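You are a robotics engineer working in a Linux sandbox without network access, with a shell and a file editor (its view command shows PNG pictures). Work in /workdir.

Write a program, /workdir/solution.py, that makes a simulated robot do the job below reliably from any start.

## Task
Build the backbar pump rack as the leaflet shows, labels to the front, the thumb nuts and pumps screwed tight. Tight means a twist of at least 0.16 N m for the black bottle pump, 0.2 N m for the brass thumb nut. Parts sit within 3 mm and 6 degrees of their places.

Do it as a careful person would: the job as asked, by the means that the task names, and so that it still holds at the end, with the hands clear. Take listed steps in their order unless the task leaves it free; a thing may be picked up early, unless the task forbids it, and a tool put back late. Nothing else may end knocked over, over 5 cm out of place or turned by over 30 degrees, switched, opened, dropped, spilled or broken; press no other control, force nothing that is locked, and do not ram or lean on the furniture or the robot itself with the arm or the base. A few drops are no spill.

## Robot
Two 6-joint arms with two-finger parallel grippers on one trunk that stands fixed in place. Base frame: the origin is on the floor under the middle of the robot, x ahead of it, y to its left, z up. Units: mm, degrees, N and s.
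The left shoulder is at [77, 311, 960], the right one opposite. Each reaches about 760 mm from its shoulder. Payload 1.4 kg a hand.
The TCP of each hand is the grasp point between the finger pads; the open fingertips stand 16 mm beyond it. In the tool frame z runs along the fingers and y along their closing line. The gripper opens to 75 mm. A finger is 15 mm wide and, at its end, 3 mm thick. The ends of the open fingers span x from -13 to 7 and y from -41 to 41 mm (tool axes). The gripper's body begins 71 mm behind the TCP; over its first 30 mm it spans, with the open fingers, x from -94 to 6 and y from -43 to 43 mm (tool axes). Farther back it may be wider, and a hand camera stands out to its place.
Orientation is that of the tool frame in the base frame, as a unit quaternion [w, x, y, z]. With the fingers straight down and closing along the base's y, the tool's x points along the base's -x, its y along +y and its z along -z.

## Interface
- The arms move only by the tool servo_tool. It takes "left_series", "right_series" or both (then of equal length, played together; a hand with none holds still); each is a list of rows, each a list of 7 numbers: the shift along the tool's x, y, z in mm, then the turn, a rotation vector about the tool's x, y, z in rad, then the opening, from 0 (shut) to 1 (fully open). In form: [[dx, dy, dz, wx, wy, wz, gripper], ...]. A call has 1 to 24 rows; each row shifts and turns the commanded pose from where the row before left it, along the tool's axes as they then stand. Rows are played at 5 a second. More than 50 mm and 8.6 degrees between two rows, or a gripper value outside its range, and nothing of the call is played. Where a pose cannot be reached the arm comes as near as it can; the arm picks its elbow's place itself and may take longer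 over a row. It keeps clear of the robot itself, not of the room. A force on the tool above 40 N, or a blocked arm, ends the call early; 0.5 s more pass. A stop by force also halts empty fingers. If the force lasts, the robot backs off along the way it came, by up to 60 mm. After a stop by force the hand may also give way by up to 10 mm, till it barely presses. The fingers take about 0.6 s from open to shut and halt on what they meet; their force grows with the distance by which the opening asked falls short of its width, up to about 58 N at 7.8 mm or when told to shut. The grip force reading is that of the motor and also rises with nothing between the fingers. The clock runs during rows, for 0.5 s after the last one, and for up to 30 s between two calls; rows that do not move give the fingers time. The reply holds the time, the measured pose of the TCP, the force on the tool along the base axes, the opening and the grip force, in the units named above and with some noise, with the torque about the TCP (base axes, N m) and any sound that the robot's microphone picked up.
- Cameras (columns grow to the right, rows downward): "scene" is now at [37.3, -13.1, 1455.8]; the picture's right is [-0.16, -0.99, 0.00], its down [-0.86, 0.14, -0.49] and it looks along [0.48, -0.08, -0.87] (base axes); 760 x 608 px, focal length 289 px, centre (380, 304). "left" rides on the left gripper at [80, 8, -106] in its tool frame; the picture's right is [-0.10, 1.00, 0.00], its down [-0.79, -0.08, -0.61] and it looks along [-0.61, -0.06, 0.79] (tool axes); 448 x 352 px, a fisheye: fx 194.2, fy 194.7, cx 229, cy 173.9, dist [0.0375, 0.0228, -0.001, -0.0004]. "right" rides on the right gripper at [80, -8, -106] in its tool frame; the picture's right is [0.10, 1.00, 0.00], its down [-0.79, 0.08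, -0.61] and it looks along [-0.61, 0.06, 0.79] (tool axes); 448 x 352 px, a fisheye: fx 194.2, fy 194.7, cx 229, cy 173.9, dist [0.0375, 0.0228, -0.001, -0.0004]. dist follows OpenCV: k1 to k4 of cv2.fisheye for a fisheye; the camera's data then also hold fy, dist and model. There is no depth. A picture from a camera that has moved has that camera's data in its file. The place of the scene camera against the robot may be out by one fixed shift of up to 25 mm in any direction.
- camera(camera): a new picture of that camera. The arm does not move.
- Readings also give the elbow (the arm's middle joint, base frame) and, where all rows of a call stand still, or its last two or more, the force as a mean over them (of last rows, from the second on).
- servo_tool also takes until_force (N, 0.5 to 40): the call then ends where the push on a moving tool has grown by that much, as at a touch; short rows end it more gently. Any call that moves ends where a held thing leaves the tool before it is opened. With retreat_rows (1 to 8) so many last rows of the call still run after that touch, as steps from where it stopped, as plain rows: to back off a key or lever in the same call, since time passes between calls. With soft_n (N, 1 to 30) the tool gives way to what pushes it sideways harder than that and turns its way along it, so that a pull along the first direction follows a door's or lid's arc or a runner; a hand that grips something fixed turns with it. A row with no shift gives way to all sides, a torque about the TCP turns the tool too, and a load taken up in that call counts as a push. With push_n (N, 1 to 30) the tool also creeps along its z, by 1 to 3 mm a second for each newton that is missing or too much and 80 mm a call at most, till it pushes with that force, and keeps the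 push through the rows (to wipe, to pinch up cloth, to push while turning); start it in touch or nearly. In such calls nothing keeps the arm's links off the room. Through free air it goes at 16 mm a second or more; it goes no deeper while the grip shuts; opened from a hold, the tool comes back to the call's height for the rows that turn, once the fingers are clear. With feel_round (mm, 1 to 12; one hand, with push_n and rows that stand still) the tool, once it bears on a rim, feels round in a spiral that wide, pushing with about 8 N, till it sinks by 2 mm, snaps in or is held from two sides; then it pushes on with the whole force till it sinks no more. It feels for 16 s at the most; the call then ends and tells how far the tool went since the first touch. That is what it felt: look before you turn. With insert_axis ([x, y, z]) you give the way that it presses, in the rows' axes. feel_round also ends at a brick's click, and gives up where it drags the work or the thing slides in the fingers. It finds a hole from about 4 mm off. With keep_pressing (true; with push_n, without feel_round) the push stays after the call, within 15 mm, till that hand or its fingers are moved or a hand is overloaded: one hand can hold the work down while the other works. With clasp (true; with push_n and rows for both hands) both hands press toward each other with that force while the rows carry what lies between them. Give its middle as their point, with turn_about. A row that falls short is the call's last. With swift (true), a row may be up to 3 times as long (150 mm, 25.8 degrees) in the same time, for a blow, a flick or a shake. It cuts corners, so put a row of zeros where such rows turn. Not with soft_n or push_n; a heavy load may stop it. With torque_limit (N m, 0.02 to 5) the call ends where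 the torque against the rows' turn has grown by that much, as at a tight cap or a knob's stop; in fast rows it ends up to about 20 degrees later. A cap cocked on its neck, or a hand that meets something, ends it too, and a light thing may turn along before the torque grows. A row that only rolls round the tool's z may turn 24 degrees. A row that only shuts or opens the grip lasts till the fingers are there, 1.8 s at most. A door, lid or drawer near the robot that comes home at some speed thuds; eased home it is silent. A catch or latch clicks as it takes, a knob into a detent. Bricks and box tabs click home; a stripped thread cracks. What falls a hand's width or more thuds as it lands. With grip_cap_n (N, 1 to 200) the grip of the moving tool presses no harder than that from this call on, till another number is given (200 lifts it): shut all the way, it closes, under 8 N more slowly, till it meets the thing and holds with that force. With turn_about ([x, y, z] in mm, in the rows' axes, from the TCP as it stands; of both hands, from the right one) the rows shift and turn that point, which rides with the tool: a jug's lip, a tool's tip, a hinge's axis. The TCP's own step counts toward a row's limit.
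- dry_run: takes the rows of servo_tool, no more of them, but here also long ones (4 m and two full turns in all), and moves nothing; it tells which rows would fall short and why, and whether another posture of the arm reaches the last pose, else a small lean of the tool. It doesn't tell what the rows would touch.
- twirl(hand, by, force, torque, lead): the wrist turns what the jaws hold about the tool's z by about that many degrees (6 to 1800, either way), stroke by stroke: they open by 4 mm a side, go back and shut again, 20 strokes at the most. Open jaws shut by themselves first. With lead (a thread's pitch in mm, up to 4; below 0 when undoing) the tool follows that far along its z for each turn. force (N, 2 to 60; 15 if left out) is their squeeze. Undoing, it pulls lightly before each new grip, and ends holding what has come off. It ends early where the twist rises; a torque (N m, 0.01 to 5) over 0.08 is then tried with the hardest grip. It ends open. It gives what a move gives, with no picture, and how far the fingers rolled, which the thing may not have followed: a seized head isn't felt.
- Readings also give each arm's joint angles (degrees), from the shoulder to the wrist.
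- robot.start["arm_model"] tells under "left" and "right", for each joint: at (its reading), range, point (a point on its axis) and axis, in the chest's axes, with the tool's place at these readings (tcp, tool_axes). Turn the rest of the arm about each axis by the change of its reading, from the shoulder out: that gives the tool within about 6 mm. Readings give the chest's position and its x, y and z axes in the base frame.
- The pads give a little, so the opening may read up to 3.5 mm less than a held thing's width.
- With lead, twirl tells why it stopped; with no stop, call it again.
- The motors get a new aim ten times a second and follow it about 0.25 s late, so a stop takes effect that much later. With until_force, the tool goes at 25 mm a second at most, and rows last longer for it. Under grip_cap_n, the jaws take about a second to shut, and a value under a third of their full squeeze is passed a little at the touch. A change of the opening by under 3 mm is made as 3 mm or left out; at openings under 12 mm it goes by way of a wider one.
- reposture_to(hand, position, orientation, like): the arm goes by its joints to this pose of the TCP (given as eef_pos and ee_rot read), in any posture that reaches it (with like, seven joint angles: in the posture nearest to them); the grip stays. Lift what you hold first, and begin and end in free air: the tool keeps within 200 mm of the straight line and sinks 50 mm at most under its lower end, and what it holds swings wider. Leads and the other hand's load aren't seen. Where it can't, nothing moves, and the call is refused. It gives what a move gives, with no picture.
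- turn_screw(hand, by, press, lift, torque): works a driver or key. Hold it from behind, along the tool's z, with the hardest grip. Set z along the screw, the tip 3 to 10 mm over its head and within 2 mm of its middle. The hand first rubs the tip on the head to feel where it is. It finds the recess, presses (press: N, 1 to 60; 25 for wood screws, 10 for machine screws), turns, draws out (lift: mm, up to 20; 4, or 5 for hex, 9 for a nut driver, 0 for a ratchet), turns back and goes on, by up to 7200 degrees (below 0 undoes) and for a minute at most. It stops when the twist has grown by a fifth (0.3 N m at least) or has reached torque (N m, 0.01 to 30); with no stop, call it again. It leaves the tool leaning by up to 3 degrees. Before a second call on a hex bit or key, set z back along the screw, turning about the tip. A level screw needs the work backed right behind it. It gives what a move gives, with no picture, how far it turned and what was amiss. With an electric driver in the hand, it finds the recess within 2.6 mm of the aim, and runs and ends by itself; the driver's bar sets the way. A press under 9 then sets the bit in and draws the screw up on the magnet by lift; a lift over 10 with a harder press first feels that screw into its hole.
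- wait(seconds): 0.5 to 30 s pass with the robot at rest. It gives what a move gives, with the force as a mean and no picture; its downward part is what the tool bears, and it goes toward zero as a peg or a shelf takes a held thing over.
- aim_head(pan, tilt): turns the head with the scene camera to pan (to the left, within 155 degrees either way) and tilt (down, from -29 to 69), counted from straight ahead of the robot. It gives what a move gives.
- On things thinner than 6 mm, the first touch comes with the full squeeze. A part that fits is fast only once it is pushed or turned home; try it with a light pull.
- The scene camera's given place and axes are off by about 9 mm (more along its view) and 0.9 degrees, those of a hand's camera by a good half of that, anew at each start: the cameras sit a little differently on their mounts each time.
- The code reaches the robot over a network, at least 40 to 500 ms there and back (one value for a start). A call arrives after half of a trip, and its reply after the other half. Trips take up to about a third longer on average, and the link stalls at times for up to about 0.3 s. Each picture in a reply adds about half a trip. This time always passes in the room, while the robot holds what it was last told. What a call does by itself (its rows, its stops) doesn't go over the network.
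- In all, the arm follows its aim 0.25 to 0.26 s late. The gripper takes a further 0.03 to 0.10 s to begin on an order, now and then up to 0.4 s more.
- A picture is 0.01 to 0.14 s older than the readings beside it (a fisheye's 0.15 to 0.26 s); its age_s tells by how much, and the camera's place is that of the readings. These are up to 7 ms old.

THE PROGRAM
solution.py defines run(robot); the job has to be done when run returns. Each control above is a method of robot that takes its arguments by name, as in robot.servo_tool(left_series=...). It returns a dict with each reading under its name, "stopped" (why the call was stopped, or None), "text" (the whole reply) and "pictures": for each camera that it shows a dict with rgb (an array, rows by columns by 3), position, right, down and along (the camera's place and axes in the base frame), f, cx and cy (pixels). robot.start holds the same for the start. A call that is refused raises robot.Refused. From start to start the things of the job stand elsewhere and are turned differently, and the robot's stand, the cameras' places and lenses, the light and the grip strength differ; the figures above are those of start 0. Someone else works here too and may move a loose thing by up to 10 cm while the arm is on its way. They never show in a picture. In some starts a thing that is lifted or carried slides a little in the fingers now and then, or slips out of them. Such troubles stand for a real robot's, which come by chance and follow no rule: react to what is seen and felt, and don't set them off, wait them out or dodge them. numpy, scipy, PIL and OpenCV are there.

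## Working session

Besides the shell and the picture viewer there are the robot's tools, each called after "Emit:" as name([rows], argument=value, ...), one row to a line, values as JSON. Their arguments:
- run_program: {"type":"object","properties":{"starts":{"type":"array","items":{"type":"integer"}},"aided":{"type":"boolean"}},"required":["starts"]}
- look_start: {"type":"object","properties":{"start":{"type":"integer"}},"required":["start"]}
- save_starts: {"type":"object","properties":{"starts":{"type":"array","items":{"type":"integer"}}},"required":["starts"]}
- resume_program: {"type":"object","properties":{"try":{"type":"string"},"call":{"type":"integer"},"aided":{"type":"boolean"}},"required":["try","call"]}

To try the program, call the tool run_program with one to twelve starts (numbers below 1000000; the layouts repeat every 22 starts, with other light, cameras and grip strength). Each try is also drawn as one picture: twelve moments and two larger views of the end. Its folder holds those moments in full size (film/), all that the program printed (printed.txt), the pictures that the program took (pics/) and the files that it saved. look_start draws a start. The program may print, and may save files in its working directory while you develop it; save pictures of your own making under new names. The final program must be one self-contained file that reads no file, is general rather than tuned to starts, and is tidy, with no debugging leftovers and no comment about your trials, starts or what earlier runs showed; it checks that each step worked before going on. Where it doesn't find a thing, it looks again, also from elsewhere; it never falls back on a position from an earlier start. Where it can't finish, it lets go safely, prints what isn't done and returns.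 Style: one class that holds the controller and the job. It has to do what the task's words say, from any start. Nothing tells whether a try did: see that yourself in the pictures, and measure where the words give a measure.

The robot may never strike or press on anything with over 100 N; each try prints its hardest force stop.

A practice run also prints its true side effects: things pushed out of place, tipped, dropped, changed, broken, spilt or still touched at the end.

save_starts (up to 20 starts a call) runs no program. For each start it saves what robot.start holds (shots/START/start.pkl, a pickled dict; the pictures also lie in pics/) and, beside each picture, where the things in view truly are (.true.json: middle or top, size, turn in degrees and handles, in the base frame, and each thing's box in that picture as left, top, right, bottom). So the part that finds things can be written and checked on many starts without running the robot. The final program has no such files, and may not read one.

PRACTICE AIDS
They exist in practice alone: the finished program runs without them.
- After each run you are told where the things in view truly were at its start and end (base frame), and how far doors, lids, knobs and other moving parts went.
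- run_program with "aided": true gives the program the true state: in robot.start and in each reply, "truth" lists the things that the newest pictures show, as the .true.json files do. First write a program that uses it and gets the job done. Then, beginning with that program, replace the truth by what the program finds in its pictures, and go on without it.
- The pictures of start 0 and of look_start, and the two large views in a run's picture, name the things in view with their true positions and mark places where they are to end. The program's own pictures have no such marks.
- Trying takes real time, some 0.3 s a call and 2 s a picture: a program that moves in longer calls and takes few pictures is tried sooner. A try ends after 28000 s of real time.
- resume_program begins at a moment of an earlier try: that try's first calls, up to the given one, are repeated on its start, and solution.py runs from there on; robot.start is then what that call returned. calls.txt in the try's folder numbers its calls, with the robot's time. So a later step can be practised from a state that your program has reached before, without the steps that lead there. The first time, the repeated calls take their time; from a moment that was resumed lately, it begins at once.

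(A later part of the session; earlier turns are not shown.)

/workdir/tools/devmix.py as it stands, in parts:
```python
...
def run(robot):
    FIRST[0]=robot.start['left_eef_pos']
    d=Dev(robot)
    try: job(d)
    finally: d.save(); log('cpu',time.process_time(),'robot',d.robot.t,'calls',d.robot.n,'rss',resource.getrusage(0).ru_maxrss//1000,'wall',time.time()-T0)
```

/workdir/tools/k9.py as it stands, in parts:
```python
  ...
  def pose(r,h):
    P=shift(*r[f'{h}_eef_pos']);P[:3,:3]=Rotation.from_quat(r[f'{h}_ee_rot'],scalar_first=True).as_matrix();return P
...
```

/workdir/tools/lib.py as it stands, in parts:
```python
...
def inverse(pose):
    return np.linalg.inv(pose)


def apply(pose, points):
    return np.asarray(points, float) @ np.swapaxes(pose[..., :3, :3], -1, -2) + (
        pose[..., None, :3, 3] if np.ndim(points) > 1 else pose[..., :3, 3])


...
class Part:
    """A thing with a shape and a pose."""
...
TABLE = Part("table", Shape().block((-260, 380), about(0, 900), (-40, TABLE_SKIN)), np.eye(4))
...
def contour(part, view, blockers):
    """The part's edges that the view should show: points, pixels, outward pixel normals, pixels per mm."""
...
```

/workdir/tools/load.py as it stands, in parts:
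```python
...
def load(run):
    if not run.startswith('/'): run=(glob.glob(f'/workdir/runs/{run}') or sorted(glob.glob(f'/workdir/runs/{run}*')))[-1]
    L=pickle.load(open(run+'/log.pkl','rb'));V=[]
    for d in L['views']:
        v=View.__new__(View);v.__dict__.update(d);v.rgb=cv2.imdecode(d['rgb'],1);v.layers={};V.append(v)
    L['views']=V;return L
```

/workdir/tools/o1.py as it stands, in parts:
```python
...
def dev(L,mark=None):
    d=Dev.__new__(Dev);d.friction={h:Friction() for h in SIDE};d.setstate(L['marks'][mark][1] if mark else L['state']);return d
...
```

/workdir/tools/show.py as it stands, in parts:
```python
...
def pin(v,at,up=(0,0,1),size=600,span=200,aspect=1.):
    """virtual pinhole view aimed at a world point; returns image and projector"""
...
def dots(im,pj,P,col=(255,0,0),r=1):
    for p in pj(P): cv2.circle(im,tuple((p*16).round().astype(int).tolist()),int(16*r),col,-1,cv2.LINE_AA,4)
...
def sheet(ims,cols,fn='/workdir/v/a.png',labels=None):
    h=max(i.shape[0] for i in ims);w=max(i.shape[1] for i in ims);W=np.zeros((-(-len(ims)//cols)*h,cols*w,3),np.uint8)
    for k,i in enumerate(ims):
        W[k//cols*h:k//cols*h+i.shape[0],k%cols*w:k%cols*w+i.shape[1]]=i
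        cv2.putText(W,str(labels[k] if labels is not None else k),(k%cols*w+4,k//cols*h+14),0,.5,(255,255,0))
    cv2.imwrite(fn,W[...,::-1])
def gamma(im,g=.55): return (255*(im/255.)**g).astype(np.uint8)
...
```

```bash
cd /workdir && for s in 0 10 13; do echo "##### $s"; awk '/TROUBLE.*go in/{exit} /plan .* bottle/{buf=""} {buf=buf"\n"$0} END{print buf}' runs/034_start$s/log.txt | grep -E "plan|touched|lowered|ERR|entered|in hand" | cut -c1-170 | head -32; done
```

```text
##### 0
71 140 plan orange bottle left [ 7.48 10.   60.19 65.95] -20.57 60.0 23.0
85 166 in hand orange bottle 0.56 56.35 [-0.33 -0.6   3.19 -0.6   2.69 -0.58] [0.36 0.27 0.2  0.25 0.33 0.36] 22.7
88 174 in hand orange bottle 0.45 44.06 [-0.33 -0.64  3.24 -0.52  2.76 -0.52] [0.36 0.27 0.23 0.26 0.45 0.39] 22.7
   ERR orange bottle [ 0.4  0.2 -1.3] tilt 2 0.1 az -23 rack [574.0, -35.0, 801.0] -90.0
91 177 in hand orange bottle 0.41 41.0 [-0.29 -0.57  3.46 -0.51  3.37 -0.55] [0.37 0.28 0.24 0.29 0.54 0.41] 22.7
91 177 in hand orange bottle 0.45 45.83 [-1.7  -0.38  3.2  -0.37  2.97 -1.16] [0.76 0.36 0.26 0.36 0.59 0.56] 22.7
   ERR orange bottle [ 0.3  0.7 -0.8] tilt 2 1.1 az -24 rack [574.0, -35.0, 801.0] -90.0
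95 185 touched 0 [-0.4  0. ] 0.9 [ 1.41 -0.21 -0.04] [ 0.01  1.19 -0.14 -0.14  0.12 -0.02] 
98 187 in hand orange bottle 0.44 42.82 [-0.29 -0.54  3.51 -0.45  3.5  -0.57] [0.37 0.28 0.24 0.29 0.53 0.41] 22.7
   ERR orange bottle [ 0.1 -0.  -1.3] tilt 2 1.2 az -24 rack [574.0, -35.0, 801.0] -90.0
100 191 touched 1 [-0.4  0. ] 0.25 [-0.78  0.37  0.98] [ 0.08  1.39 -0.21 -0.36  0.19 -0.14] 
102 192 in hand orange bottle 0.36 36.15 [-0.23 -0.65  2.16 -0.91 -0.52 -0.21] [0.36 0.3  0.2  0.32 0.54 0.44] 22.7
102 192 in hand orange bottle 0.45 44.89 [-1.75 -0.29  3.19 -0.32  3.01 -1.27] [0.77 0.37 0.28 0.36 0.63 0.56] 22.7
   ERR orange bottle [-0.8  0.6  0.1] tilt 2 0.3 az -24 rack [574.0, -35.0, 801.0] -90.0
104 196 touched 2 [-2.35  0.  ] 0.73 [-1.53 -0.04  0.39] [-0.01  1.2  -0.08 -0.45  0.05 -0.07] 
107 199 in hand orange bottle 0.47 45.57 [-0.07 -0.08 -0.04  0.12 -0.04 -0.03] [0.35 0.27 0.2  0.29 0.49 0.41] 22.7
   ERR orange bottle [-0.9  0.6 -0.5] tilt 2 0.8 az -22 rack [574.0, -35.0, 801.0] -90.0
112 208 touched 3 [1.55 0.  ] 0.34 [ 2.78  0.25 -1.46] [ 0.02  0.94 -0.04 -0.35  0.11 -0.01] 
113 209 lowered [-3.39  1.39 14.9   0.26  0.36  0.12] [ 0.27  0.83  0.55 -1.09  0.59 -0.47]
114 211 lowered [-3.35  1.77  9.62  0.18  0.44  0.09] [ 0.18  0.9   0.34 -0.91  0.06 -0.44]
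115 212 lowered [-3.58  1.9   7.77  0.27  0.59  0.09] [ 0.12  1.31  0.23 -1.04 -0.49 -0.44]
116 214 lowered [-3.52  1.84  5.39  0.33  0.68  0.09] [ 0.01  1.44 -0.29 -0.61 -0.61 -0.41]
117 216 lowered [-3.41  1.68  4.79  0.14  0.42  0.07] [-0.09  1.27 -0.04 -0.6  -0.66 -0.37]
118 217 lowered [-3.55  1.39  4.55  0.16  0.46  0.1 ] [-0.08  1.27  0.54 -1.48 -0.57 -0.3 ]
121 220 in hand orange bottle 0.47 45.22 [-0.07 -0.03  0.04  0.37  0.79  0.03] [0.36 0.27 0.21 0.28 0.49 0.4 ] 22.7
   ERR orange bottle [-0.5  0.9 -0.3] tilt 1 1.3 az -23 rack [574.0, -35.0, 801.0] -90.0
123 224 touched 4 [-0.4  1.5] 0.36 [-0.23  1.8   0.9 ] [ 0.03  1.12  0.09 -0.62  0.1  -0.01] 
127 229 in hand orange bottle 0.47 45.64 [-0.08  0.01  0.03  0.4   0.85 -0.04] [0.36 0.27 0.2  0.29 0.5  0.41] 22.7
   ERR orange bottle [-0.4  0.3 -0.7] tilt 2 1.4 az -23 rack [574.0, -35.0, 801.0] -90.0
128 231 touched 5 [-0.4 -1.5] 0.29 [-0.32 -1.2   1.27] [-0.1   1.38 -0.44 -0.14  0.15 -0.01] 
130 232 in hand orange bottle 0.46 44.41 [-0.05  0.02  0.07  0.39  0.86 -0.03] [0.36 0.27 0.2  0.29 0.5  0.41] 22.7
   ERR orange bottle [ 0.6 -0.1  4. ] tilt 2 1.1 az -23 rack [574.0, -35.0, 801.0] -90.0
##### 10
43 80 plan purple bottle left [ 2.74 10.   28.41 31.93] -27.31 65.0 23.0
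57 128 in hand purple bottle 0.72 63.34 [-0.2  -0.49  3.66 -0.52  1.14 -0.29] [0.35 0.23 0.21 0.2  0.41 0.33] 22.6
60 136 in hand purple bottle 0.63 55.04 [-0.31 -0.31  3.59 -0.43  1.1  -0.39] [0.35 0.25 0.23 0.22 0.46 0.35] 22.6
   ERR purple bottle [ 1.2  0.5 -0.5] tilt 2 1.4 az 21 rack [524.0, -85.0, 801.0] -90.0
63 139 in hand purple bottle 0.64 56.1 [-0.21 -0.34  3.5  -0.53  0.96 -0.33] [0.36 0.24 0.22 0.21 0.44 0.35] 22.6
   ERR purple bottle [ 0.9  0.9 -0.2] tilt 1 0.6 az 26 rack [524.0, -85.0, 801.0] -90.0
65 144 touched 0 [-0.4  0. ] 0.59 [-0.74 -0.21 -0.96] [ 0.02  1.58 -0.67  0.74  0.05  0.13] 
68 146 in hand purple bottle 0.63 55.82 [-0.2  -0.33  3.49 -0.5   0.96 -0.26] [0.36 0.24 0.23 0.21 0.45 0.35] 22.6
   ERR purple bottle [ 1.   0.2 -0.6] tilt 2 0.9 az 26 rack [524.0, -85.0, 801.0] -90.0
75 161 touched 1 [-0.4  0. ] 0.4 [-0.11  0.05 -1.55] [ 0.1   1.33 -0.26  0.16  0.07  0.06] 
76 163 lowered [-0.86  1.42 19.59  0.46  0.31 -0.17] [ 0.2   1.86 -0.85 -1.05  0.73 -0.15]
77 164 lowered [-1.54  1.79 20.07 -0.    0.58  0.02] [ 0.01  1.55 -0.32 -1.45  0.08  0.64]
80 167 in hand purple bottle 0.65 57.1 [-0.2  -0.38  3.51 -0.39  0.97 -0.17] [0.36 0.23 0.22 0.21 0.44 0.34] 22.4
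   ERR purple bottle [ 0.7  0.6 -0.7] tilt 1 1.1 az 26 rack [524.0, -85.0, 801.0] -90.0
83 173 touched 2 [-2.35  0.  ] 0.8 [-2.21 -1.47 -1.15] [-0.1   1.28 -0.11  0.19 -0.17 -0.02] 
84 175 lowered [-1.63  2.17 20.06  0.1   0.6  -0.18] [-0.14  1.62 -0.6  -0.48 -0.04  0.27]
85 177 lowered [-1.82  2.17 20.79  0.03  0.59 -0.24] [-0.25  1.93 -1.    0.04 -0.69  0.99]
89 182 in hand purple bottle 0.61 53.74 [-0.19 -0.29  3.5  -0.39  0.91 -0.13] [0.36 0.24 0.23 0.21 0.47 0.35] 22.4
   ERR purple bottle [ 1.1  0.2 -0.7] tilt 1 1.0 az 26 rack [524.0, -85.0, 801.0] -90.0
92 188 touched 3 [1.55 0.  ] 0.36 [ 1.43  0.36 -1.12] [-0.02  1.57 -0.59  0.32  0.2   0.05] 
93 190 lowered [-0.84 -0.59 19.57 -0.07  0.57  0.06] [-0.3   1.82 -1.08  0.16 -0.76  0.6 ]
94 192 lowered [-1.01 -0.43 19.54 -0.28  0.37  0.03] [-0.31  1.44 -0.11 -1.74 -0.73  0.79]
99 198 in hand purple bottle 0.62 54.15 [-0.18 -0.26  3.46 -0.29  0.7  -0.12] [0.35 0.24 0.22 0.21 0.47 0.36] 22.4
   ERR purple bottle [ 1.2  0.8 -0. ] tilt 1 1.0 az 26 rack [524.0, -85.0, 801.0] -90.0
102 205 touched 4 [-0.4  1.5] 0.47 [-0.45  0.39 -1.67] [-0.07  1.64 -0.95  0.85  0.25  0.04] 
103 207 lowered [-0.76 -0.72 19.62 -0.22  0.54  0.05] [-0.25  1.69 -0.65 -1.22 -0.76 -0.1 ]
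104 209 lowered [-0.53 -0.26 18.72 -0.13  0.42  0.13] [-0.34  1.54  0.21 -1.61 -0.74  0.39]
108 213 in hand purple bottle 0.6 52.83 [-0.17 -0.18  3.46 -0.27  0.53 -0.03] [0.36 0.25 0.23 0.21 0.46 0.36] 22.4
   ERR purple bottle [ 1.6  0.4 -0.3] tilt 1 0.3 az 25 rack [524.0, -85.0, 801.0] -90.0
110 218 touched 5 [-0.4 -1.5] 0.5 [-0.85 -0.15 -2.28] [ 0.01  1.34 -0.39  0.08  0.07  0.17] 
111 219 lowered [-2.29 -1.66 17.33 -0.83  0.59 -0.16] [-0.11  1.31  1.16 -0.65 -0.82  1.72]
112 221 lowered [-3.9  -2.65 18.25 -1.07  1.08 -0.32] [-0.47  1.69  0.39  0.25 -1.38  2.2 ]
##### 13
43 73 plan purple bottle left [ 8.64 10.   76.62 87.61] 34.87 50.0 23.0
57 119 in hand purple bottle 0.62 62.89 [ 0.14  0.09  0.79 -0.46 -0.3  -0.22] [0.38 0.25 0.21 0.21 0.32 0.37] 22.3
60 126 in hand purple bottle 0.5 48.44 [ 0.12 -0.02  0.77 -0.48 -0.5  -0.19] [0.38 0.27 0.21 0.24 0.35 0.39] 22.3
   ERR purple bottle [ 1.7  0.5 -0.5] tilt 1 0.9 az -59 rack [524.0, 15.0, 801.0] -90.0
63 129 in hand purple bottle 0.44 40.02 [ 0.09 -0.01  0.78 -0.45 -0.37 -0.19] [0.39 0.28 0.21 0.26 0.39 0.4 ] 22.3
   ERR purple bottle [ 1.9  0.3 -1.8] tilt 1 0.2 az -59 rack [524.0, 15.0, 801.0] -90.0
66 135 touched 0 [-0.4  0. ] 0.55 [-0.74 -0.62 -0.83] [ 0.04  1.26 -0.14 -0.22 -0.1  -0.15] 
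68 136 in hand purple bottle 0.42 37.68 [ 0.1  -0.01  0.82 -0.46 -0.41 -0.27] [0.39 0.27 0.21 0.28 0.43 0.42] 22.3
68 136 in hand purple bottle 0.54 52.97 [ 2.29 -0.02  1.11 -0.51  0.75 -0.63] [0.82 0.33 0.18 0.32 0.56 0.56] 22.3
   ERR purple bottle [ 2.5 -0.2 -2. ] tilt 1 1.3 az -61 rack [524.0, 15.0, 801.0] -90.0
70 140 touched 1 [-0.4  0. ] 0.75 [-0.76 -0.16 -0.75] [ 0.05  1.36 -0.44 -0.13  0.02 -0.23] 
72 141 in hand purple bottle 0.53 52.79 [ 0.1  -0.05  0.05 -0.03  0.18  0.01] [0.36 0.24 0.16 0.27 0.4  0.41] 22.3
   ERR purple bottle [ 2.2 -0.3 -2.1] tilt 1 1.9 az -61 rack [524.0, 15.0, 801.0] -90.0
76 147 touched 2 [-2.35  0.  ] 0.71 [-0.47  0.08 -3.21] [-0.05  0.95 -0.25 -0.1  -0.16 -0.02] 
77 149 lowered [-0.77 -0.16 10.76 -0.4   0.17 -0.01] [ 0.4   0.89 -0.55 -0.84  0.82  0.14]
78 151 lowered [-0.3  -0.61  3.58 -0.3  -0.09 -0.01] [ 0.31  1.    0.13 -0.55  0.64 -0.37]
79 152 lowered [-0.04 -1.03  3.59 -0.36 -0.17  0.01] [ 0.31  1.47  0.38 -1.15  0.65 -0.67]
80 153 lowered [-0.05 -1.33  3.29 -0.42 -0.15  0.01] [ 0.35  1.46  0.25 -1.06  0.71 -0.7 ]
83 157 in hand purple bottle 0.55 53.5 [ 0.11 -0.05  0.   -0.14 -0.15 -0.06] [0.36 0.24 0.16 0.26 0.38 0.4 ] 22.3
   ERR purple bottle [ 1.7 -0.9 -1.4] tilt 0 0.6 az -59 rack [524.0, 15.0, 801.0] -90.0
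87 164 touched 3 [1.55 0.  ] 0.74 [0.87 0.37 0.72] [-0.06  1.49 -0.51  0.08 -0.07 -0.25] 
89 165 in hand purple bottle 0.53 51.14 [ 0.11 -0.08 -0.03 -0.21 -0.2  -0.08] [0.36 0.24 0.17 0.26 0.39 0.4 ] 22.3
   ERR purple bottle [ 1.6 -0.3 -1.4] tilt 0 0.8 az -59 rack [524.0, 15.0, 801.0] -90.0
91 169 touched 4 [-0.4  1.5] 0.76 [-0.15  1.18  0.64] [-0.15  1.33 -0.2  -0.36 -0.05 -0.29] 
93 170 in hand purple bottle 0.53 51.85 [ 0.12 -0.08 -0.02 -0.25 -0.2  -0.07] [0.36 0.24 0.17 0.26 0.38 0.41] 22.3
   ERR purple bottle [ 2.5 -0.6 -1.3] tilt 1 1.4 az -60 rack [524.0, 15.0, 801.0] -90.0
95 174 touched 5 [-0.4 -1.5] 0.57 [ 0.06 -0.41  0.4 ] [-0.01  1.23 -0.16 -0.02 -0.18 -0.09] 
97 175 in hand purple bottle 0.54 55.44 [ 0.09 -0.12 -0.03 -0.24 -0.19 -0.11] [0.36 0.24 0.17 0.26 0.37 0.4 ] 22.3
   ERR purple bottle [ 2.6 -0.3 -1.6] tilt 1 1.6 az -60 rack [524.0, 15.0, 801.0] -90.0
100 181 touched 6 [-0.4  0. ] 0.44 [-0.88  0.55 -0.05] [-0.01  1.27 -0.23 -0.03 -0.13 -0.06] 
103 183 in hand purple bottle 0.51 49.71 [ 0.1  -0.14 -0.04 -0.29 -0.29 -0.1 ] [0.36 0.24 0.18 0.26 0.38 0.41] 22.3
   ERR purple bottle [ 2.8 -0.8 -2.2] tilt 1 2.0 az -60 rack [524.0, 15.0, 801.0] -90.0
```

```bash
cd /workdir && for s in 0 7 9 16 2 4 10 12 13; do echo "##### $s"; grep -B3 "TROUBLE.*not on its thread" runs/034_start$s/log.txt | grep -vE "^--|settle|MARK" | cut -c1-150 | head -9; done
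```

```text
##### 0
571 967 stroke turned -82.49 False
573 970 match rack 1 [0.7  0.6  0.18 0.   0.8 ] 102.45 [ 0.55  0.34 -0.35 -0.06  0.03  0.11] [0.48 0.32 0.16]
573 970 match nut 1 1 [0.29] 15.28 [ 0.08 -0.02 -0.47 -0.    0.   -0.  ] [0.24 0.3  0.25]
573 970 TROUBLE the nut 1 is not on its thread
##### 7
788 1496 stroke turned -111.65 False
790 1499 match rack 1 [0.73 0.   0.   0.78 0.59 0.  ] 238.6 [-0.07  0.95  0.76 -0.03  0.02  0.3 ] [0.26 0.35 0.18]
790 1499 match nut 2 1 [0.26] 10.26 [-0.04  0.03  1.68  0.    0.    0.  ] [0.27 0.3  0.26]
790 1499 TROUBLE the nut 2 is not on its thread
865 1678 stroke turned -111.69 False
867 1681 match rack 1 [0.68 0.   0.   0.79 0.79 0.  ] 211.23 [-0.24  0.37 -0.56  0.05  0.01  0.04] [0.28 0.36 0.18]
867 1681 match nut 2 1 [0.29] 11.02 [ 0.02 -0.07  0.28  0.   -0.    0.  ] [0.3  0.25 0.28]
867 1681 TROUBLE the nut 2 is not on its thread
1086 2204 match rack 1 [0.74 0.   0.   0.72 0.72 0.   0.36] 175.52 [-0.68 -0.17  0.58  0.02  0.05  0.14] [0.21 0.46 0.16]
##### 9
638 1156 sweep right 14 82.5 50.0
641 1163 match rack 1 [0.68 0.74 0.48 0.   0.7 ] 104.59 [ 0.31 -0.53 -0.98  0.01  0.1  -0.  ] [0.25 0.26 0.14]
641 1163 match nut 1 1 [0.23] 10.43 [ 0.02 -0.01 -1.06  0.    0.   -0.  ] [0.27 0.29 0.26]
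641 1163 TROUBLE the nut 1 is not on its thread
683 1234 sweep right 14 82.5 50.0
687 1246 match rack 1 [0.7  0.73 0.45 0.   0.82] 109.3 [ 0.44 -1.   -1.1   0.04  0.08  0.08] [0.24 0.26 0.13]
687 1246 match nut 1 1 [0.25] 11.71 [-0.06 -0.05 -0.75 -0.    0.   -0.  ] [0.28 0.29 0.25]
687 1246 TROUBLE the nut 1 is not on its thread
729 1318 sweep right 14 82.5 50.0
##### 16
901 1612 stroke turned -62.32 False
903 1614 match rack 1 [0.57 0.5  0.18 0.   0.79] 142.58 [-0.93 -0.08  0.18  0.02 -0.01 -0.14] [0.29 0.17 0.25]
903 1614 match nut 1 1 [0.29] 16.83 [-0.12 -0.02  0.3   0.   -0.   -0.  ] [0.24 0.29 0.3 ]
903 1614 TROUBLE the nut 1 is not on its thread
##### 2
564 1245 match rack 1 [0.48 0.04 0.02 0.03 0.13 0.27 0.06] 143.36 [5.89 9.46 1.9  0.02 0.01 0.25] [0.39 0.41 0.27]
564 1245 match green bottle 1 [0.1] 4.29 [ 0.28  0.08 -0.   -0.01  0.05  0.04] [0.38 0.58 0.2 ]
564 1245 match pump 3 1 [0.07] 7.32 [-0.02  0.01  0.24 -0.   -0.   -8.33] [0.29 0.28 0.43]
564 1245 TROUBLE the pump 3 is not on its thread
##### 4
614 1275 match rack 1 [0.62 0.45 0.08 0.   0.77 0.43 0.15 0.1 ] 185.98 [-8.54 -3.37 -7.26 -0.1   0.66 -0.73] [0.35 0.31 0.23]
614 1275 match orange bottle 1 [0.1] 7.39 [ 0.52  0.17  0.05 -0.02  0.11 -0.25] [0.43 0.47 0.2 ]
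614 1275 match pump 1 1 [0.09] 10.87 [-0.01  0.1   1.47 -0.   -0.    1.67] [0.29 0.24 0.26]
614 1275 TROUBLE the pump 1 is not on its thread
##### 10
1173 2406 match rack 1 [0.89 0.04 0.04 0.18 0.79 0.05 0.   0.42] 205.97 [-0.18 -1.   -0.71  0.06 -0.05 -0.01] [0.17 0.27 0.18]
1173 2406 match orange bottle 1 [0.04] 0.13 [-0.01  0.   -0.   -0.   -0.   -0.  ] [0.58 0.6  0.2 ]
1173 2406 match pump 2 1 [0.27] 25.34 [ 0.13  0.14 -1.   -0.    0.    1.16] [0.26 0.24 0.22]
1173 2406 TROUBLE the pump 2 is not on its thread
##### 12
486 1001 match rack 1 [0.52 0.46 0.02 0.09 0.73 0.11 0.28] 192.45 [-0.66 -2.06  0.28  0.05  0.09  0.56] [0.2  0.3  0.15]
486 1001 match green bottle 1 [0.09] 1.96 [-0.01 -0.01 -0.01 -0.    0.   -0.  ] [0.59 0.6  0.19]
486 1001 match pump 2 1 [0.15] 12.58 [ 0.03 -0.05  0.47 -0.    0.   -0.73] [0.3  0.25 0.28]
486 1001 TROUBLE the pump 2 is not on its thread
666 1369 match rack 1 [0.39 0.79 0.41 0.03 0.32 0.   0.09] 149.34 [-3.09  4.   -0.84  0.16  0.39 -3.17] [0.19 0.41 0.22]
666 1369 match green bottle 1 [0.15] 7.98 [-0.51  0.19 -0.01 -0.02 -0.05  0.1 ] [0.36 0.56 0.2 ]
666 1369 match pump 2 1 [0.13] 13.16 [-0.01 -0.04  0.41  0.   -0.    0.  ] [0.29 0.25 0.22]
666 1369 TROUBLE the pump 2 is not on its thread
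720 1474 match rack 1 [0.76 0.49 0.33 0.04 0.83 0.   0.26] 314.85 [ 7.96  0.5   2.8  -0.11 -0.86  0.3 ] [0.11 0.21 0.16]
##### 13
861 1593 match rack 1 [0.8  0.09 0.04 0.82 0.84 0.   0.31] 234.78 [-0.18 -0.68 -0.04 -0.02 -0.01 -0.14] [0.22 0.23 0.14]
861 1593 match green bottle 1 [0.82] 25.41 [-0.12 -0.03  0.07  0.02  0.03 -0.04] [0.32 0.58 0.14]
861 1593 match pump 3 1 [0.29] 28.48 [-0.05 -0.24 -0.27  0.   -0.    0.48] [0.29 0.2  0.25]
861 1593 TROUBLE the pump 3 is not on its thread
929 1718 match rack 1 [0.75 0.41 0.39 0.33 0.79 0.19 0.34] 307.28 [-0.65  0.12  0.    0.11 -0.03 -0.28] [0.11 0.21 0.1 ]
929 1718 match green bottle 1 [0.33] 21.93 [-0.18 -0.   -0.02  0.02 -0.07 -0.03] [0.4  0.55 0.15]
929 1718 match pump 3 1 [0.3] 34.18 [ 0.41 -0.71 -0.64  0.    0.   -1.4 ] [0.27 0.21 0.18]
929 1718 TROUBLE the pump 3 is not on its thread
982 1815 match rack 1 [0.74 0.   0.   0.96 0.74 0.   0.33] 198.27 [-0.25  0.71  0.22  0.02  0.    0.2 ] [0.25 0.27 0.15]
```

```bash
cd /workdir/tools && cat o1.py show.py load.py ed.py k5.py
```

```text
from show import *
exec(open('devmix.py').read())
def dev(L,mark=None):
    d=Dev.__new__(Dev);d.friction={h:Friction() for h in SIDE};d.setstate(L['marks'][mark][1] if mark else L['state']);return d
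def over(v,parts,at,span=80,size=450,g=.7,draw=True):
    im,pj=pin(v,at,size=size,span=span);im=gamma(im,g)
    if draw:
      for p in parts:
        i,P,*_=contour(p,v,parts);dots(im,pj,P,(255,0,0),1.2)
    return im
from load import *
def pin(v,at,up=(0,0,1),size=600,span=200,aspect=1.):
    """virtual pinhole view aimed at a world point; returns image and projector"""
    z=unit(np.array(at,float)-v.pose[:3,3]);x=unit(np.cross(z,up));y=np.cross(z,x);R=np.c_[x,y,z]
    f=size/span*np.linalg.norm(np.array(at)-v.pose[:3,3]);W=int(size*aspect)
    r,c=np.indices((size,W));d=np.dstack([(c-W/2)/f,(r-size/2)/f,np.ones((size,W))])@R.T
    uv=v.project(d+v.pose[:3,3]).astype(np.float32)
    im=cv2.remap(v.rgb,uv[...,0],uv[...,1],cv2.INTER_CUBIC)
    def pj(P):
        L=(np.asarray(P,float)-v.pose[:3,3])@R;return L[...,:2]/np.maximum(L[...,2:],1)*f+[W/2,size/2]
    return im,pj
def lines(im,pj,Ls,col=(255,0,0),t=1):
    for L in Ls: cv2.polylines(im,[(pj(L)*16).round().astype(np.int32)],False,col,t,cv2.LINE_AA,4)
def dots(im,pj,P,col=(255,0,0),r=1):
    for p in pj(P): cv2.circle(im,tuple((p*16).round().astype(int).tolist()),int(16*r),col,-1,cv2.LINE_AA,4)
def boxl(lo,hi,T=np.eye(4)):
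    C=np.array(list(itertools.product(*zip(lo,hi))),float)
    return [apply(T,C[[i,j]]) for i in range(8) for j in range(i) if bin(i^j).count('1')==1]
def circ(c,r,T=np.eye(4)):
    a=np.linspace(0,2*np.pi,40);return [apply(T,np.array(c)+r*np.c_[np.cos(a),np.sin(a),0*a])]
def sheet(ims,cols,fn='/workdir/v/a.png',labels=None):
    h=max(i.shape[0] for i in ims);w=max(i.shape[1] for i in ims);W=np.zeros((-(-len(ims)//cols)*h,cols*w,3),np.uint8)
    for k,i in enumerate(ims):
        W[k//cols*h:k//cols*h+i.shape[0],k%cols*w:k%cols*w+i.shape[1]]=i
        cv2.putText(W,str(labels[k] if labels is not None else k),(k%cols*w+4,k//cols*h+14),0,.5,(255,255,0))
    cv2.imwrite(fn,W[...,::-1])
def gamma(im,g=.55): return (255*(im/255.)**g).astype(np.uint8)
def ortho(V,F,ar,br,scale=4,axes=(0,1,2),level=0,mind=.35,maxd=330,top=8):
    """plane of frame F: picture's up = axes[0], left = axes[1]"""
    a=np.arange(ar[1],ar[0],-1/scale);b=np.arange(br[1],br[0],-1/scale)
    P=np.zeros((len(a),len(b),3));P[...,axes[0]]=a[:,None];P[...,axes[1]]=b[None];P[...,axes[2]]=level
    P=apply(F,P.reshape(-1,3)).reshape(P.shape);S=[];Q=[]
    for v in V:
        d=v.pose[:3,3]-P;dist=np.linalg.norm(d,axis=-1);c=np.abs(d@F[:3,axes[2]])/dist
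        uv=v.project(P).astype(np.float32);ok=v.inside(uv)&(c>mind)&(dist<maxd)&(uv[...,1]<140+np.abs(np.abs(uv[...,0]-228)-50)*.6)
        if ok.mean()<.05: continue
        S.append(cv2.remap(v.rgb,uv[...,0],uv[...,1],cv2.INTER_CUBIC));Q.append(np.where(ok,(c/dist)**3*1e6,0))
    S=np.array(S,np.float32);Q=np.array(Q,np.float32)
    im=((S*Q[...,None]).sum(0)/(Q.sum(0)[...,None]+1e-9)).clip(0,255).astype(np.uint8)
    for k in range(int(np.ceil(ar[0]/10))*10,int(ar[1]),10):
        r=int((ar[1]-k)*scale);im[r,::6]=(255,0,0);cv2.putText(im,str(k),(0,r+3),0,.33,(255,0,255))
    for k in range(int(np.ceil(br[0]/10))*10,int(br[1]),10):
        c=int((br[1]-k)*scale);im[::6,c]=(255,0,0);cv2.putText(im,str(k),(c-10,im.shape[0]-3),0,.3,(255,0,255))
    return im
import pickle,glob,sys
from lib import *
np.set_printoptions(precision=2,suppress=True,linewidth=170)
def load(run):
    if not run.startswith('/'): run=(glob.glob(f'/workdir/runs/{run}') or sorted(glob.glob(f'/workdir/runs/{run}*')))[-1]
    L=pickle.load(open(run+'/log.pkl','rb'));V=[]
    for d in L['views']:
        v=View.__new__(View);v.__dict__.update(d);v.rgb=cv2.imdecode(d['rgb'],1);v.layers={};V.append(v)
    L['views']=V;return L
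def sub(f,a,b,n=1):
    f='/workdir/'+f;s=open(f).read();assert s.count(a)>=1,(f,a);assert n==0 or s.count(a)==n,(f,a,s.count(a));open(f,'w').write(s.replace(a,b))
def cut(f,a,b,new):
    f='/workdir/'+f;s=open(f).read();i=s.index(a);j=s.index(b,i) if b else len(s);open(f,'w').write(s[:i]+new+s[j:])
G,CAM,SH,FI,GR,C,SU,H,J=('src/'+n+'.py' for n in '10_geometry 20_camera 30_shapes 40_fitting 45_grips 50_control 60_survey 70_handling 80_job'.split())
from o1 import *
run,mark=sys.argv[1:3];calls=list(map(int,sys.argv[3:]))
L=load(run);d=dev(L,mark)
ims=[]
for v in [v for v in L['views'] if v.call in calls]:
    im=cv2.resize(gamma(v.rgb,.8),None,fx=2,fy=2,interpolation=cv2.INTER_CUBIC)
    P=[d.parts[n] for n in d.built]
    h=v.hand
    if d.held[h]: P.append(Part('load',d.held[h].shape,v.pose@inverse(v.mount)@d.held[h].pose))
    for p in P:
        for q in contour(p,v,P+d.blockers(*d.built))[2]: cv2.circle(im,tuple(((q*2+.5)*16).round().astype(int).tolist()),20,(0,0,255) if p.name=='load' else (255,0,0),-1,cv2.LINE_AA,4)
    ims.append(im[::-1,::-1].copy())
sheet(ims,2)
```

```bash
cd /workdir/tools && cat > tr.py <<'EOF'
"""tr.py RUN:call[:part[:span]] ... last view at or before the call, with the state of the next mark"""
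from o1 import *
ims=[];lab=[];cache={}
for a in sys.argv[1:]:
    run,call,*r=a.split(':');call=int(call)
    if run not in cache: cache={run:load('034_start'+run if run.isdigit() else run)}
    L=cache[run];m=min((k for k in L['marks'] if L['marks'][k][0]>=call),key=lambda k:L['marks'][k][0],default=None);d=dev(L,m)
    v=[v for v in L['views'] if v.call<=call][-1]
    P=list(d.parts.values());h=v.hand
    if d.held[h]: P.append(Part(d.held[h].name,d.held[h].shape,v.pose@inverse(v.mount)@d.held[h].pose))
    if r and r[0]:
        p=next(p for p in P if p.name==r[0].replace('_',' '));im,pj=pin(v,apply(p.pose,(0,0,15)),size=400,span=float(r[1]) if len(r)>1 else 90);im=gamma(im,.7)
        for q in P: dots(im,pj,contour(q,v,P+[TABLE])[1],(255,0,0) if q is p else (0,120,255),1.2)
    else:
        im=cv2.resize(gamma(v.rgb,.8),None,fx=1.5,fy=1.5,interpolation=cv2.INTER_CUBIC)
        for p in P:
            for q in contour(p,v,P+[TABLE])[2]: cv2.circle(im,tuple(((q*1.5+.25)*16).round().astype(int).tolist()),14,(255,0,0),-1,cv2.LINE_AA,4)
        im=im[::-1,::-1].copy()
    ims.append(im);lab.append(f'{run}:{v.call}')
sheet(ims,4 if ims[0].shape[1]<500 else 2 if len(ims)<5 else 3,labels=lab)
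EOF
rm -f ../v/a.png; python3 tr.py 0:573:nut_1 7:790:nut_2 7:867:nut_2 9:641:nut_1 16:903:nut_1 7:1086:pump_3 10:1173:pump_2 12:486:pump_2 13:861:pump_3 13:929:pump_3 2:564:pump_3 4:614:pump_1
```

```text
(no output)
```

View /workdir/v/a.png

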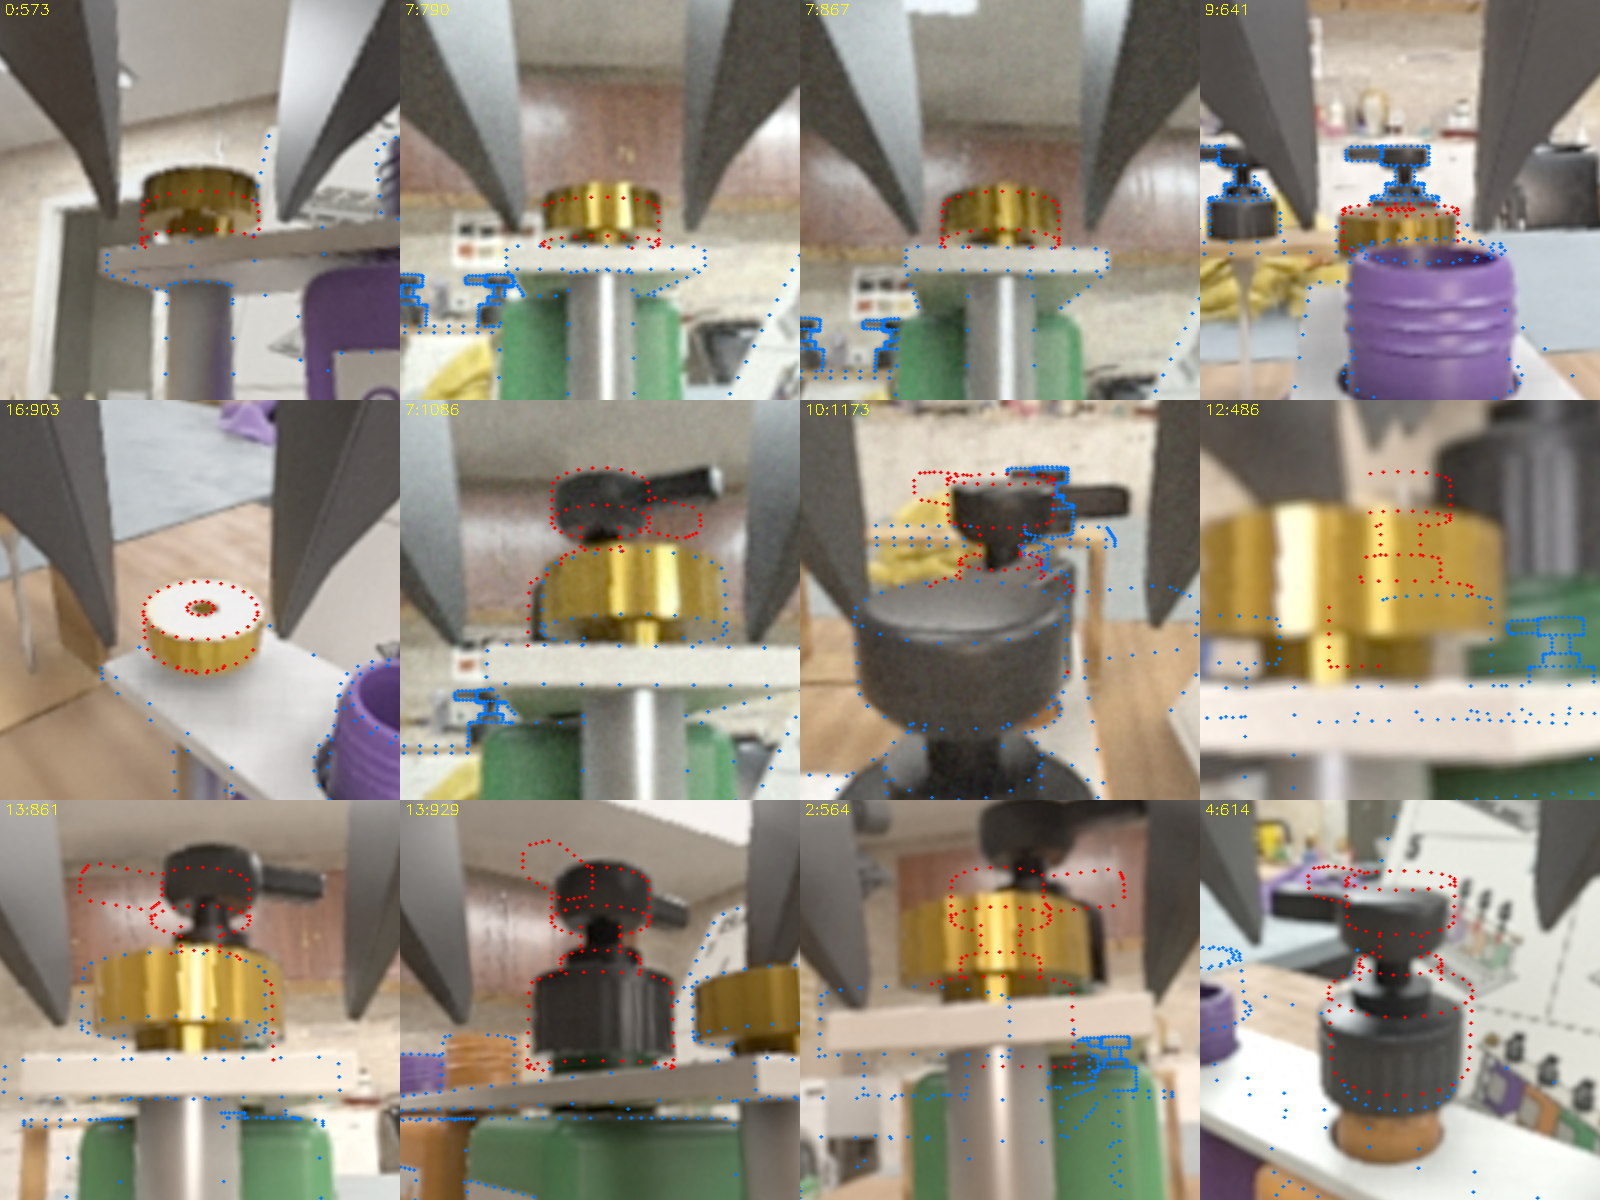

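```bash
cd /workdir; for s in 1 2; do echo "##### $s"; grep -E "plan pump|sweep|stroke |turned|TROUBLE|DONE|stopped" runs/034_start$s/log.txt | awk '/plan pump/{p=1} p' | cut -c1-175 | head -42; done
```

```text
##### 1
372 847 plan pump 3 left [ 5.34  9.07 33.36 38.06] -7.77 50.0 32.0
394 896 TROUBLE the fingers missed the pump 3
437 975 plan pump 1 left [ 4.53  7.95 23.79 39.3 ] -21.99 50.0 32.0
468 1039 sweep right 16 105.0 25.0
474 1056 stroke 0 16 [-0.47  0.71 -0.56] 6.82 -43.57 <510 -104 839 y-134 t0> <472 -36 801 y-90 t0>
475 1062 turned [-0.52 -1.02  1.99] [ 0.16  1.26 -1.17  0.76  0.16  0.94] [-0.03, 0.03, 0.09] [-5.0, -3.3, 0.6] 30.9
475 1062 stroke turned -111.99 False
477 1064 stroke 1 10 [0.16 1.59 3.33] 6.12 -155.32 <520 -105 838 y114 t0> <472 -36 801 y-90 t0>
479 1070 turned [-3.21  1.6  -3.62] [ 0.02  0.49 -0.6   0.    0.86  0.2 ] [0.14, 0.03, 0.13] [0.7, 0.7, 0.0] 30.6
479 1070 stroke turned -67.25 False
481 1073 stroke 2 3 [ 2.37 -0.6   0.52] 5.56 146.72 <520 -111 838 y58 t0> <472 -36 801 y-90 t0>
488 1088 turned [-2.49  1.39 -6.87] [-0.24 -1.29 -0.3   0.02  1.2   0.22] [0.05, 0.1, 0.04] [9.7, 4.4, 0.6] 34.6
488 1088 stroke turned -14.84 False
490 1090 stroke 3 16 [ 0.81 -0.11  0.88] 5.34 138.29 <519 -112 838 y49 t0> <472 -36 801 y-90 t0>
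491 1096 turned [-1.43  3.04 -3.05] [ 0.04  0.43 -0.59  0.32  1.14  0.27] [0.14, -0.01, 0.06] [-5.1, -3.5, 0.4] 30.9
491 1096 stroke turned -112.13 False
493 1098 stroke 4 9 [-0.32  1.39  1.07] 4.39 24.8 <509 -111 837 y-64 t0> <472 -36 801 y-90 t0>
494 1102 turned [-2.5   0.93 -4.02] [ 0.05  0.54 -0.93  0.28  0.73  0.19] [0.11, 0.0, 0.04] [-3.9, -2.8, 0.4] 30.6
494 1102 stroke turned -59.87 False
496 1104 stroke 5 3 [-0.31 -0.12 -6.05] 4.5 -37.16 <509 -106 836 y-109 t0> <472 -36 801 y-90 t0>
498 1108 turned [-1.44 -0.05 -2.03] [ 0.21  0.49 -0.49 -0.01  0.85  0.58] [0.11, -0.01, 0.11] [-7.0, -4.5, -2.9] 30.6
498 1108 stroke turned -14.64 False
500 1111 stroke 6 16 [ 1.11 -0.82  2.44] 3.53 -47.7 <509 -104 836 y-123 t0> <472 -36 801 y-90 t0>
501 1116 turned [-1.56 -0.88 -4.61] [ 0.28  0.81 -1.6   1.13  0.79  0.57] [0.13, -0.07, 0.05] [-5.0, -3.1, -1.2] 30.9
501 1116 stroke turned -112.25 False
503 1118 stroke 7 10 [-0.74  1.2   0.99] 2.72 -153.26 <520 -105 835 y117 t0> <472 -36 801 y-90 t0>
504 1122 turned [-1.15  0.84 -4.37] [ 0.19  0.28 -0.48  0.25  1.    0.38] [0.09, -0.06, 0.09] [-6.5, -3.2, -0.3] 30.7
504 1122 stroke turned -67.26 False
506 1123 stroke 8 3 [-2.36 -0.28 -3.74] 2.55 140.03 <520 -110 835 y67 t0> <472 -36 801 y-90 t0>
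508 1127 turned [ 1.37 -0.71 -0.12] [ 0.3   0.98 -1.05  0.89  0.48  0.47] [0.02, -0.17, 0.09] [-7.5, -2.6, 0.1] 30.6
508 1127 stroke turned -14.91 False
510 1130 stroke 9 16 [ 1.86 -0.47  1.77] 2.08 128.41 <520 -110 835 y67 t0> <472 -36 801 y-90 t0>
511 1137 turned [ 1.73  0.33 -0.28] [ 0.24  0.94 -0.99  1.14  0.55  0.55] [0.08, 0.01, 0.1] [-3.5, -2.1, -0.4] 30.9
511 1137 stroke turned -112.25 False
513 1139 stroke 10 9 [ 2.14 -1.13  0.71] 1.48 18.77 <509 -111 834 y-60 t0> <472 -36 801 y-90 t0>
515 1144 turned [ 0.23  0.25 -1.54] [ 0.16  0.35 -0.07  0.09  0.45  0.4 ] [0.04, 0.05, 0.04] [2.2, 0.6, -0.3] 30.8
515 1144 stroke turned -59.81 False
517 1147 stroke 11 3 [2.78 0.13 0.55] 0.35 -35.19 <509 -106 833 y-109 t0> <472 -36 801 y-90 t0>
523 1160 turned [ 3.09 -2.56  3.77] [-0.63 -0.42  0.49 -0.42 -1.28  1.6 ] [-0.41, -0.72, 0.1] [0.3, 1.4, 3.5] 41.5
523 1160 stroke turned -13.86 False
525 1163 stroke 12 16 [ 0.57 -0.43 -0.95] 0.59 -45.76 <508 -105 833 y-107 t0> <472 -36 801 y-90 t0>
526 1167 turned [ 1.83 -1.26 -4.81] [-0.62  0.43 -1.25  1.73 -2.07  2.79] [-1.13, 0.37, 0.11] [-3.3, 0.1, 0.8] 37.1
##### 2
417 953 plan pump 3 left [ 5.4   8.27 36.75 50.89] 7.55 55.0 32.0
476 1065 sweep right 14 75.0 30.0
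482 1082 stroke 0 14 [-1.68 -2.94  0.2 ] 7.09 -83.37 <564 -52 839 y-167 t0> <523 14 801 y-90 t0>
484 1089 turned [2.   0.82 1.43] [ 0.29  0.85 -0.15  0.57  0.68  0.56] [0.12, 0.0, 0.11] [-8.2, -6.4, 0.5] 30.7
484 1089 stroke turned -97.5 False
486 1091 stroke 1 9 [ 7.18  4.23 10.52] 5.92 177.69 <571 -57 838 y96 t0> <523 14 801 y-90 t0>
488 1098 turned [-0.33  0.03 -2.18] [ 0.12  1.23 -1.45  1.22  0.34  0.6 ] [0.07, -0.07, 0.05] [-5.9, -4.1, 0.1] 30.7
488 1098 stroke turned -59.92 False
490 1099 stroke 2 3 [-2.01 -0.7  -5.68] 5.43 119.43 <569 -62 838 y41 t0> <523 14 801 y-90 t0>
492 1103 turned [-0.74 -1.   -1.79] [ 0.2   1.63 -2.04  1.62  0.41  0.84] [0.02, -0.02, 0.09] [-7.1, -5.9, 0.4] 30.9
492 1103 stroke turned -14.79 False
494 1106 stroke 3 14 [-4.26 -2.69 -6.07] 6.03 103.93 <569 -63 838 y39 t0> <523 14 801 y-90 t0>
497 1115 turned [ 2.62 -1.    0.46] [ 0.83  0.81 -0.55  0.51  1.66 -0.56] [0.68, -0.22, 0.12] [-9.5, -8.6, -0.2] 30.7
497 1115 stroke turned -98.73 False
499 1117 stroke 4 7 [5.87 1.56 3.69] 4.81 15.21 <560 -60 837 y-76 t0> <523 14 801 y-90 t0>
501 1122 turned [-0.93  0.48 -1.54] [ 0.19  0.71 -0.61  0.23  0.79  0.64] [0.12, -0.02, 0.11] [-3.8, -4.1, 0.3] 30.7
501 1122 stroke turned -44.85 False
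503 1123 stroke 5 5 [-3.5   0.42 -5.58] 4.55 -22.28 <560 -56 837 y-112 t0> <523 14 801 y-90 t0>
505 1128 turned [ 7.51  3.05 11.59] [ 0.25  2.16 -1.05  2.39  0.24  0.63] [-0.01, 0.02, 0.09] [-7.4, -5.8, 0.2] 30.4
505 1128 stroke turned -30.1 False
507 1129 TROUBLE the rack is not where it was
549 1206 sweep right 19 97.5 65.0
553 1219 stroke 0 19 [-2.42  0.26 -5.42] 4.04 -43.58 <561 -54 836 y-133 t0> <523 14 801 y-90 t0>
557 1231 turned [-2.03 -0.71 -3.65] [ 0.35  0.46 -1.05  0.72  1.23  0.35] [0.07, 0.01, 0.06] [-4.9, -7.6, -0.8] 30.4
557 1231 stroke turned -134.86 False
559 1234 stroke 1 18 [0.24 1.36 4.69] 2.87 -168.61 <571 -57 835 y104 t0> <523 14 801 y-90 t0>
   [call 561 stopped: stopped in row 19 (right hand): the torque grew by the amount asked; the commanded pose is now the measured one ['stopped in row 19 (right hand): the tor
562 1242 stroke turned -124.94 True
564 1245 TROUBLE the pump 3 is not on its thread
606 1322 sweep right 18 90.0 50.0
609 1336 stroke 0 10 [ 1.58 -0.11  0.61] 2.77 154.19 <571 -61 835 y64 t0> <523 14 801 y-90 t0>
610 1339 turned [ 2.36 -1.16  1.86] [ 0.38  0.69 -0.33  0.84  0.29  0.5 ] [0.07, -0.02, 0.07] [-7.0, -7.1, 0.1] 30.4
610 1339 stroke turned -67.74 False
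612 1342 stroke 1 18 [-2.48 -0.11  0.6 ] 2.29 81.11 <566 -64 835 y7 t0> <523 14 801 y-90 t0>
614 1349 turned [-0.85 -0.29 -3.52] [ 0.27  0.42 -0.56  0.34  0.9   0.38] [0.07, -0.01, 0.09] [-6.7, -6.7, 0.2] 30.7
614 1349 stroke turned -127.54 False
616 1352 stroke 2 18 [-1.91 -0.53 -2.64] 1.72 -45.84 <560 -56 834 y-106 t0> <523 14 801 y-90 t0>
   [call 619 stopped: stopped in row 19 (right hand): the torque grew by the amount asked; the commanded pose is now the measured one ['stopped in row 19 (right hand): the tor
620 1364 stroke turned -124.12 True
622 1366 stroke 3 15 [2.4  1.6  2.16] 0.19 -170.76 <571 -54 833 y130 t0> <523 14 801 y-90 t0>
624 1373 turned [-0.18  1.97 -3.7 ] [ 0.27  0.62 -1.02  1.1   1.48  0.56] [0.03, -0.11, 0.08] [-7.1, -7.4, -0.2] 30.4
624 1373 stroke turned -104.73 False
```

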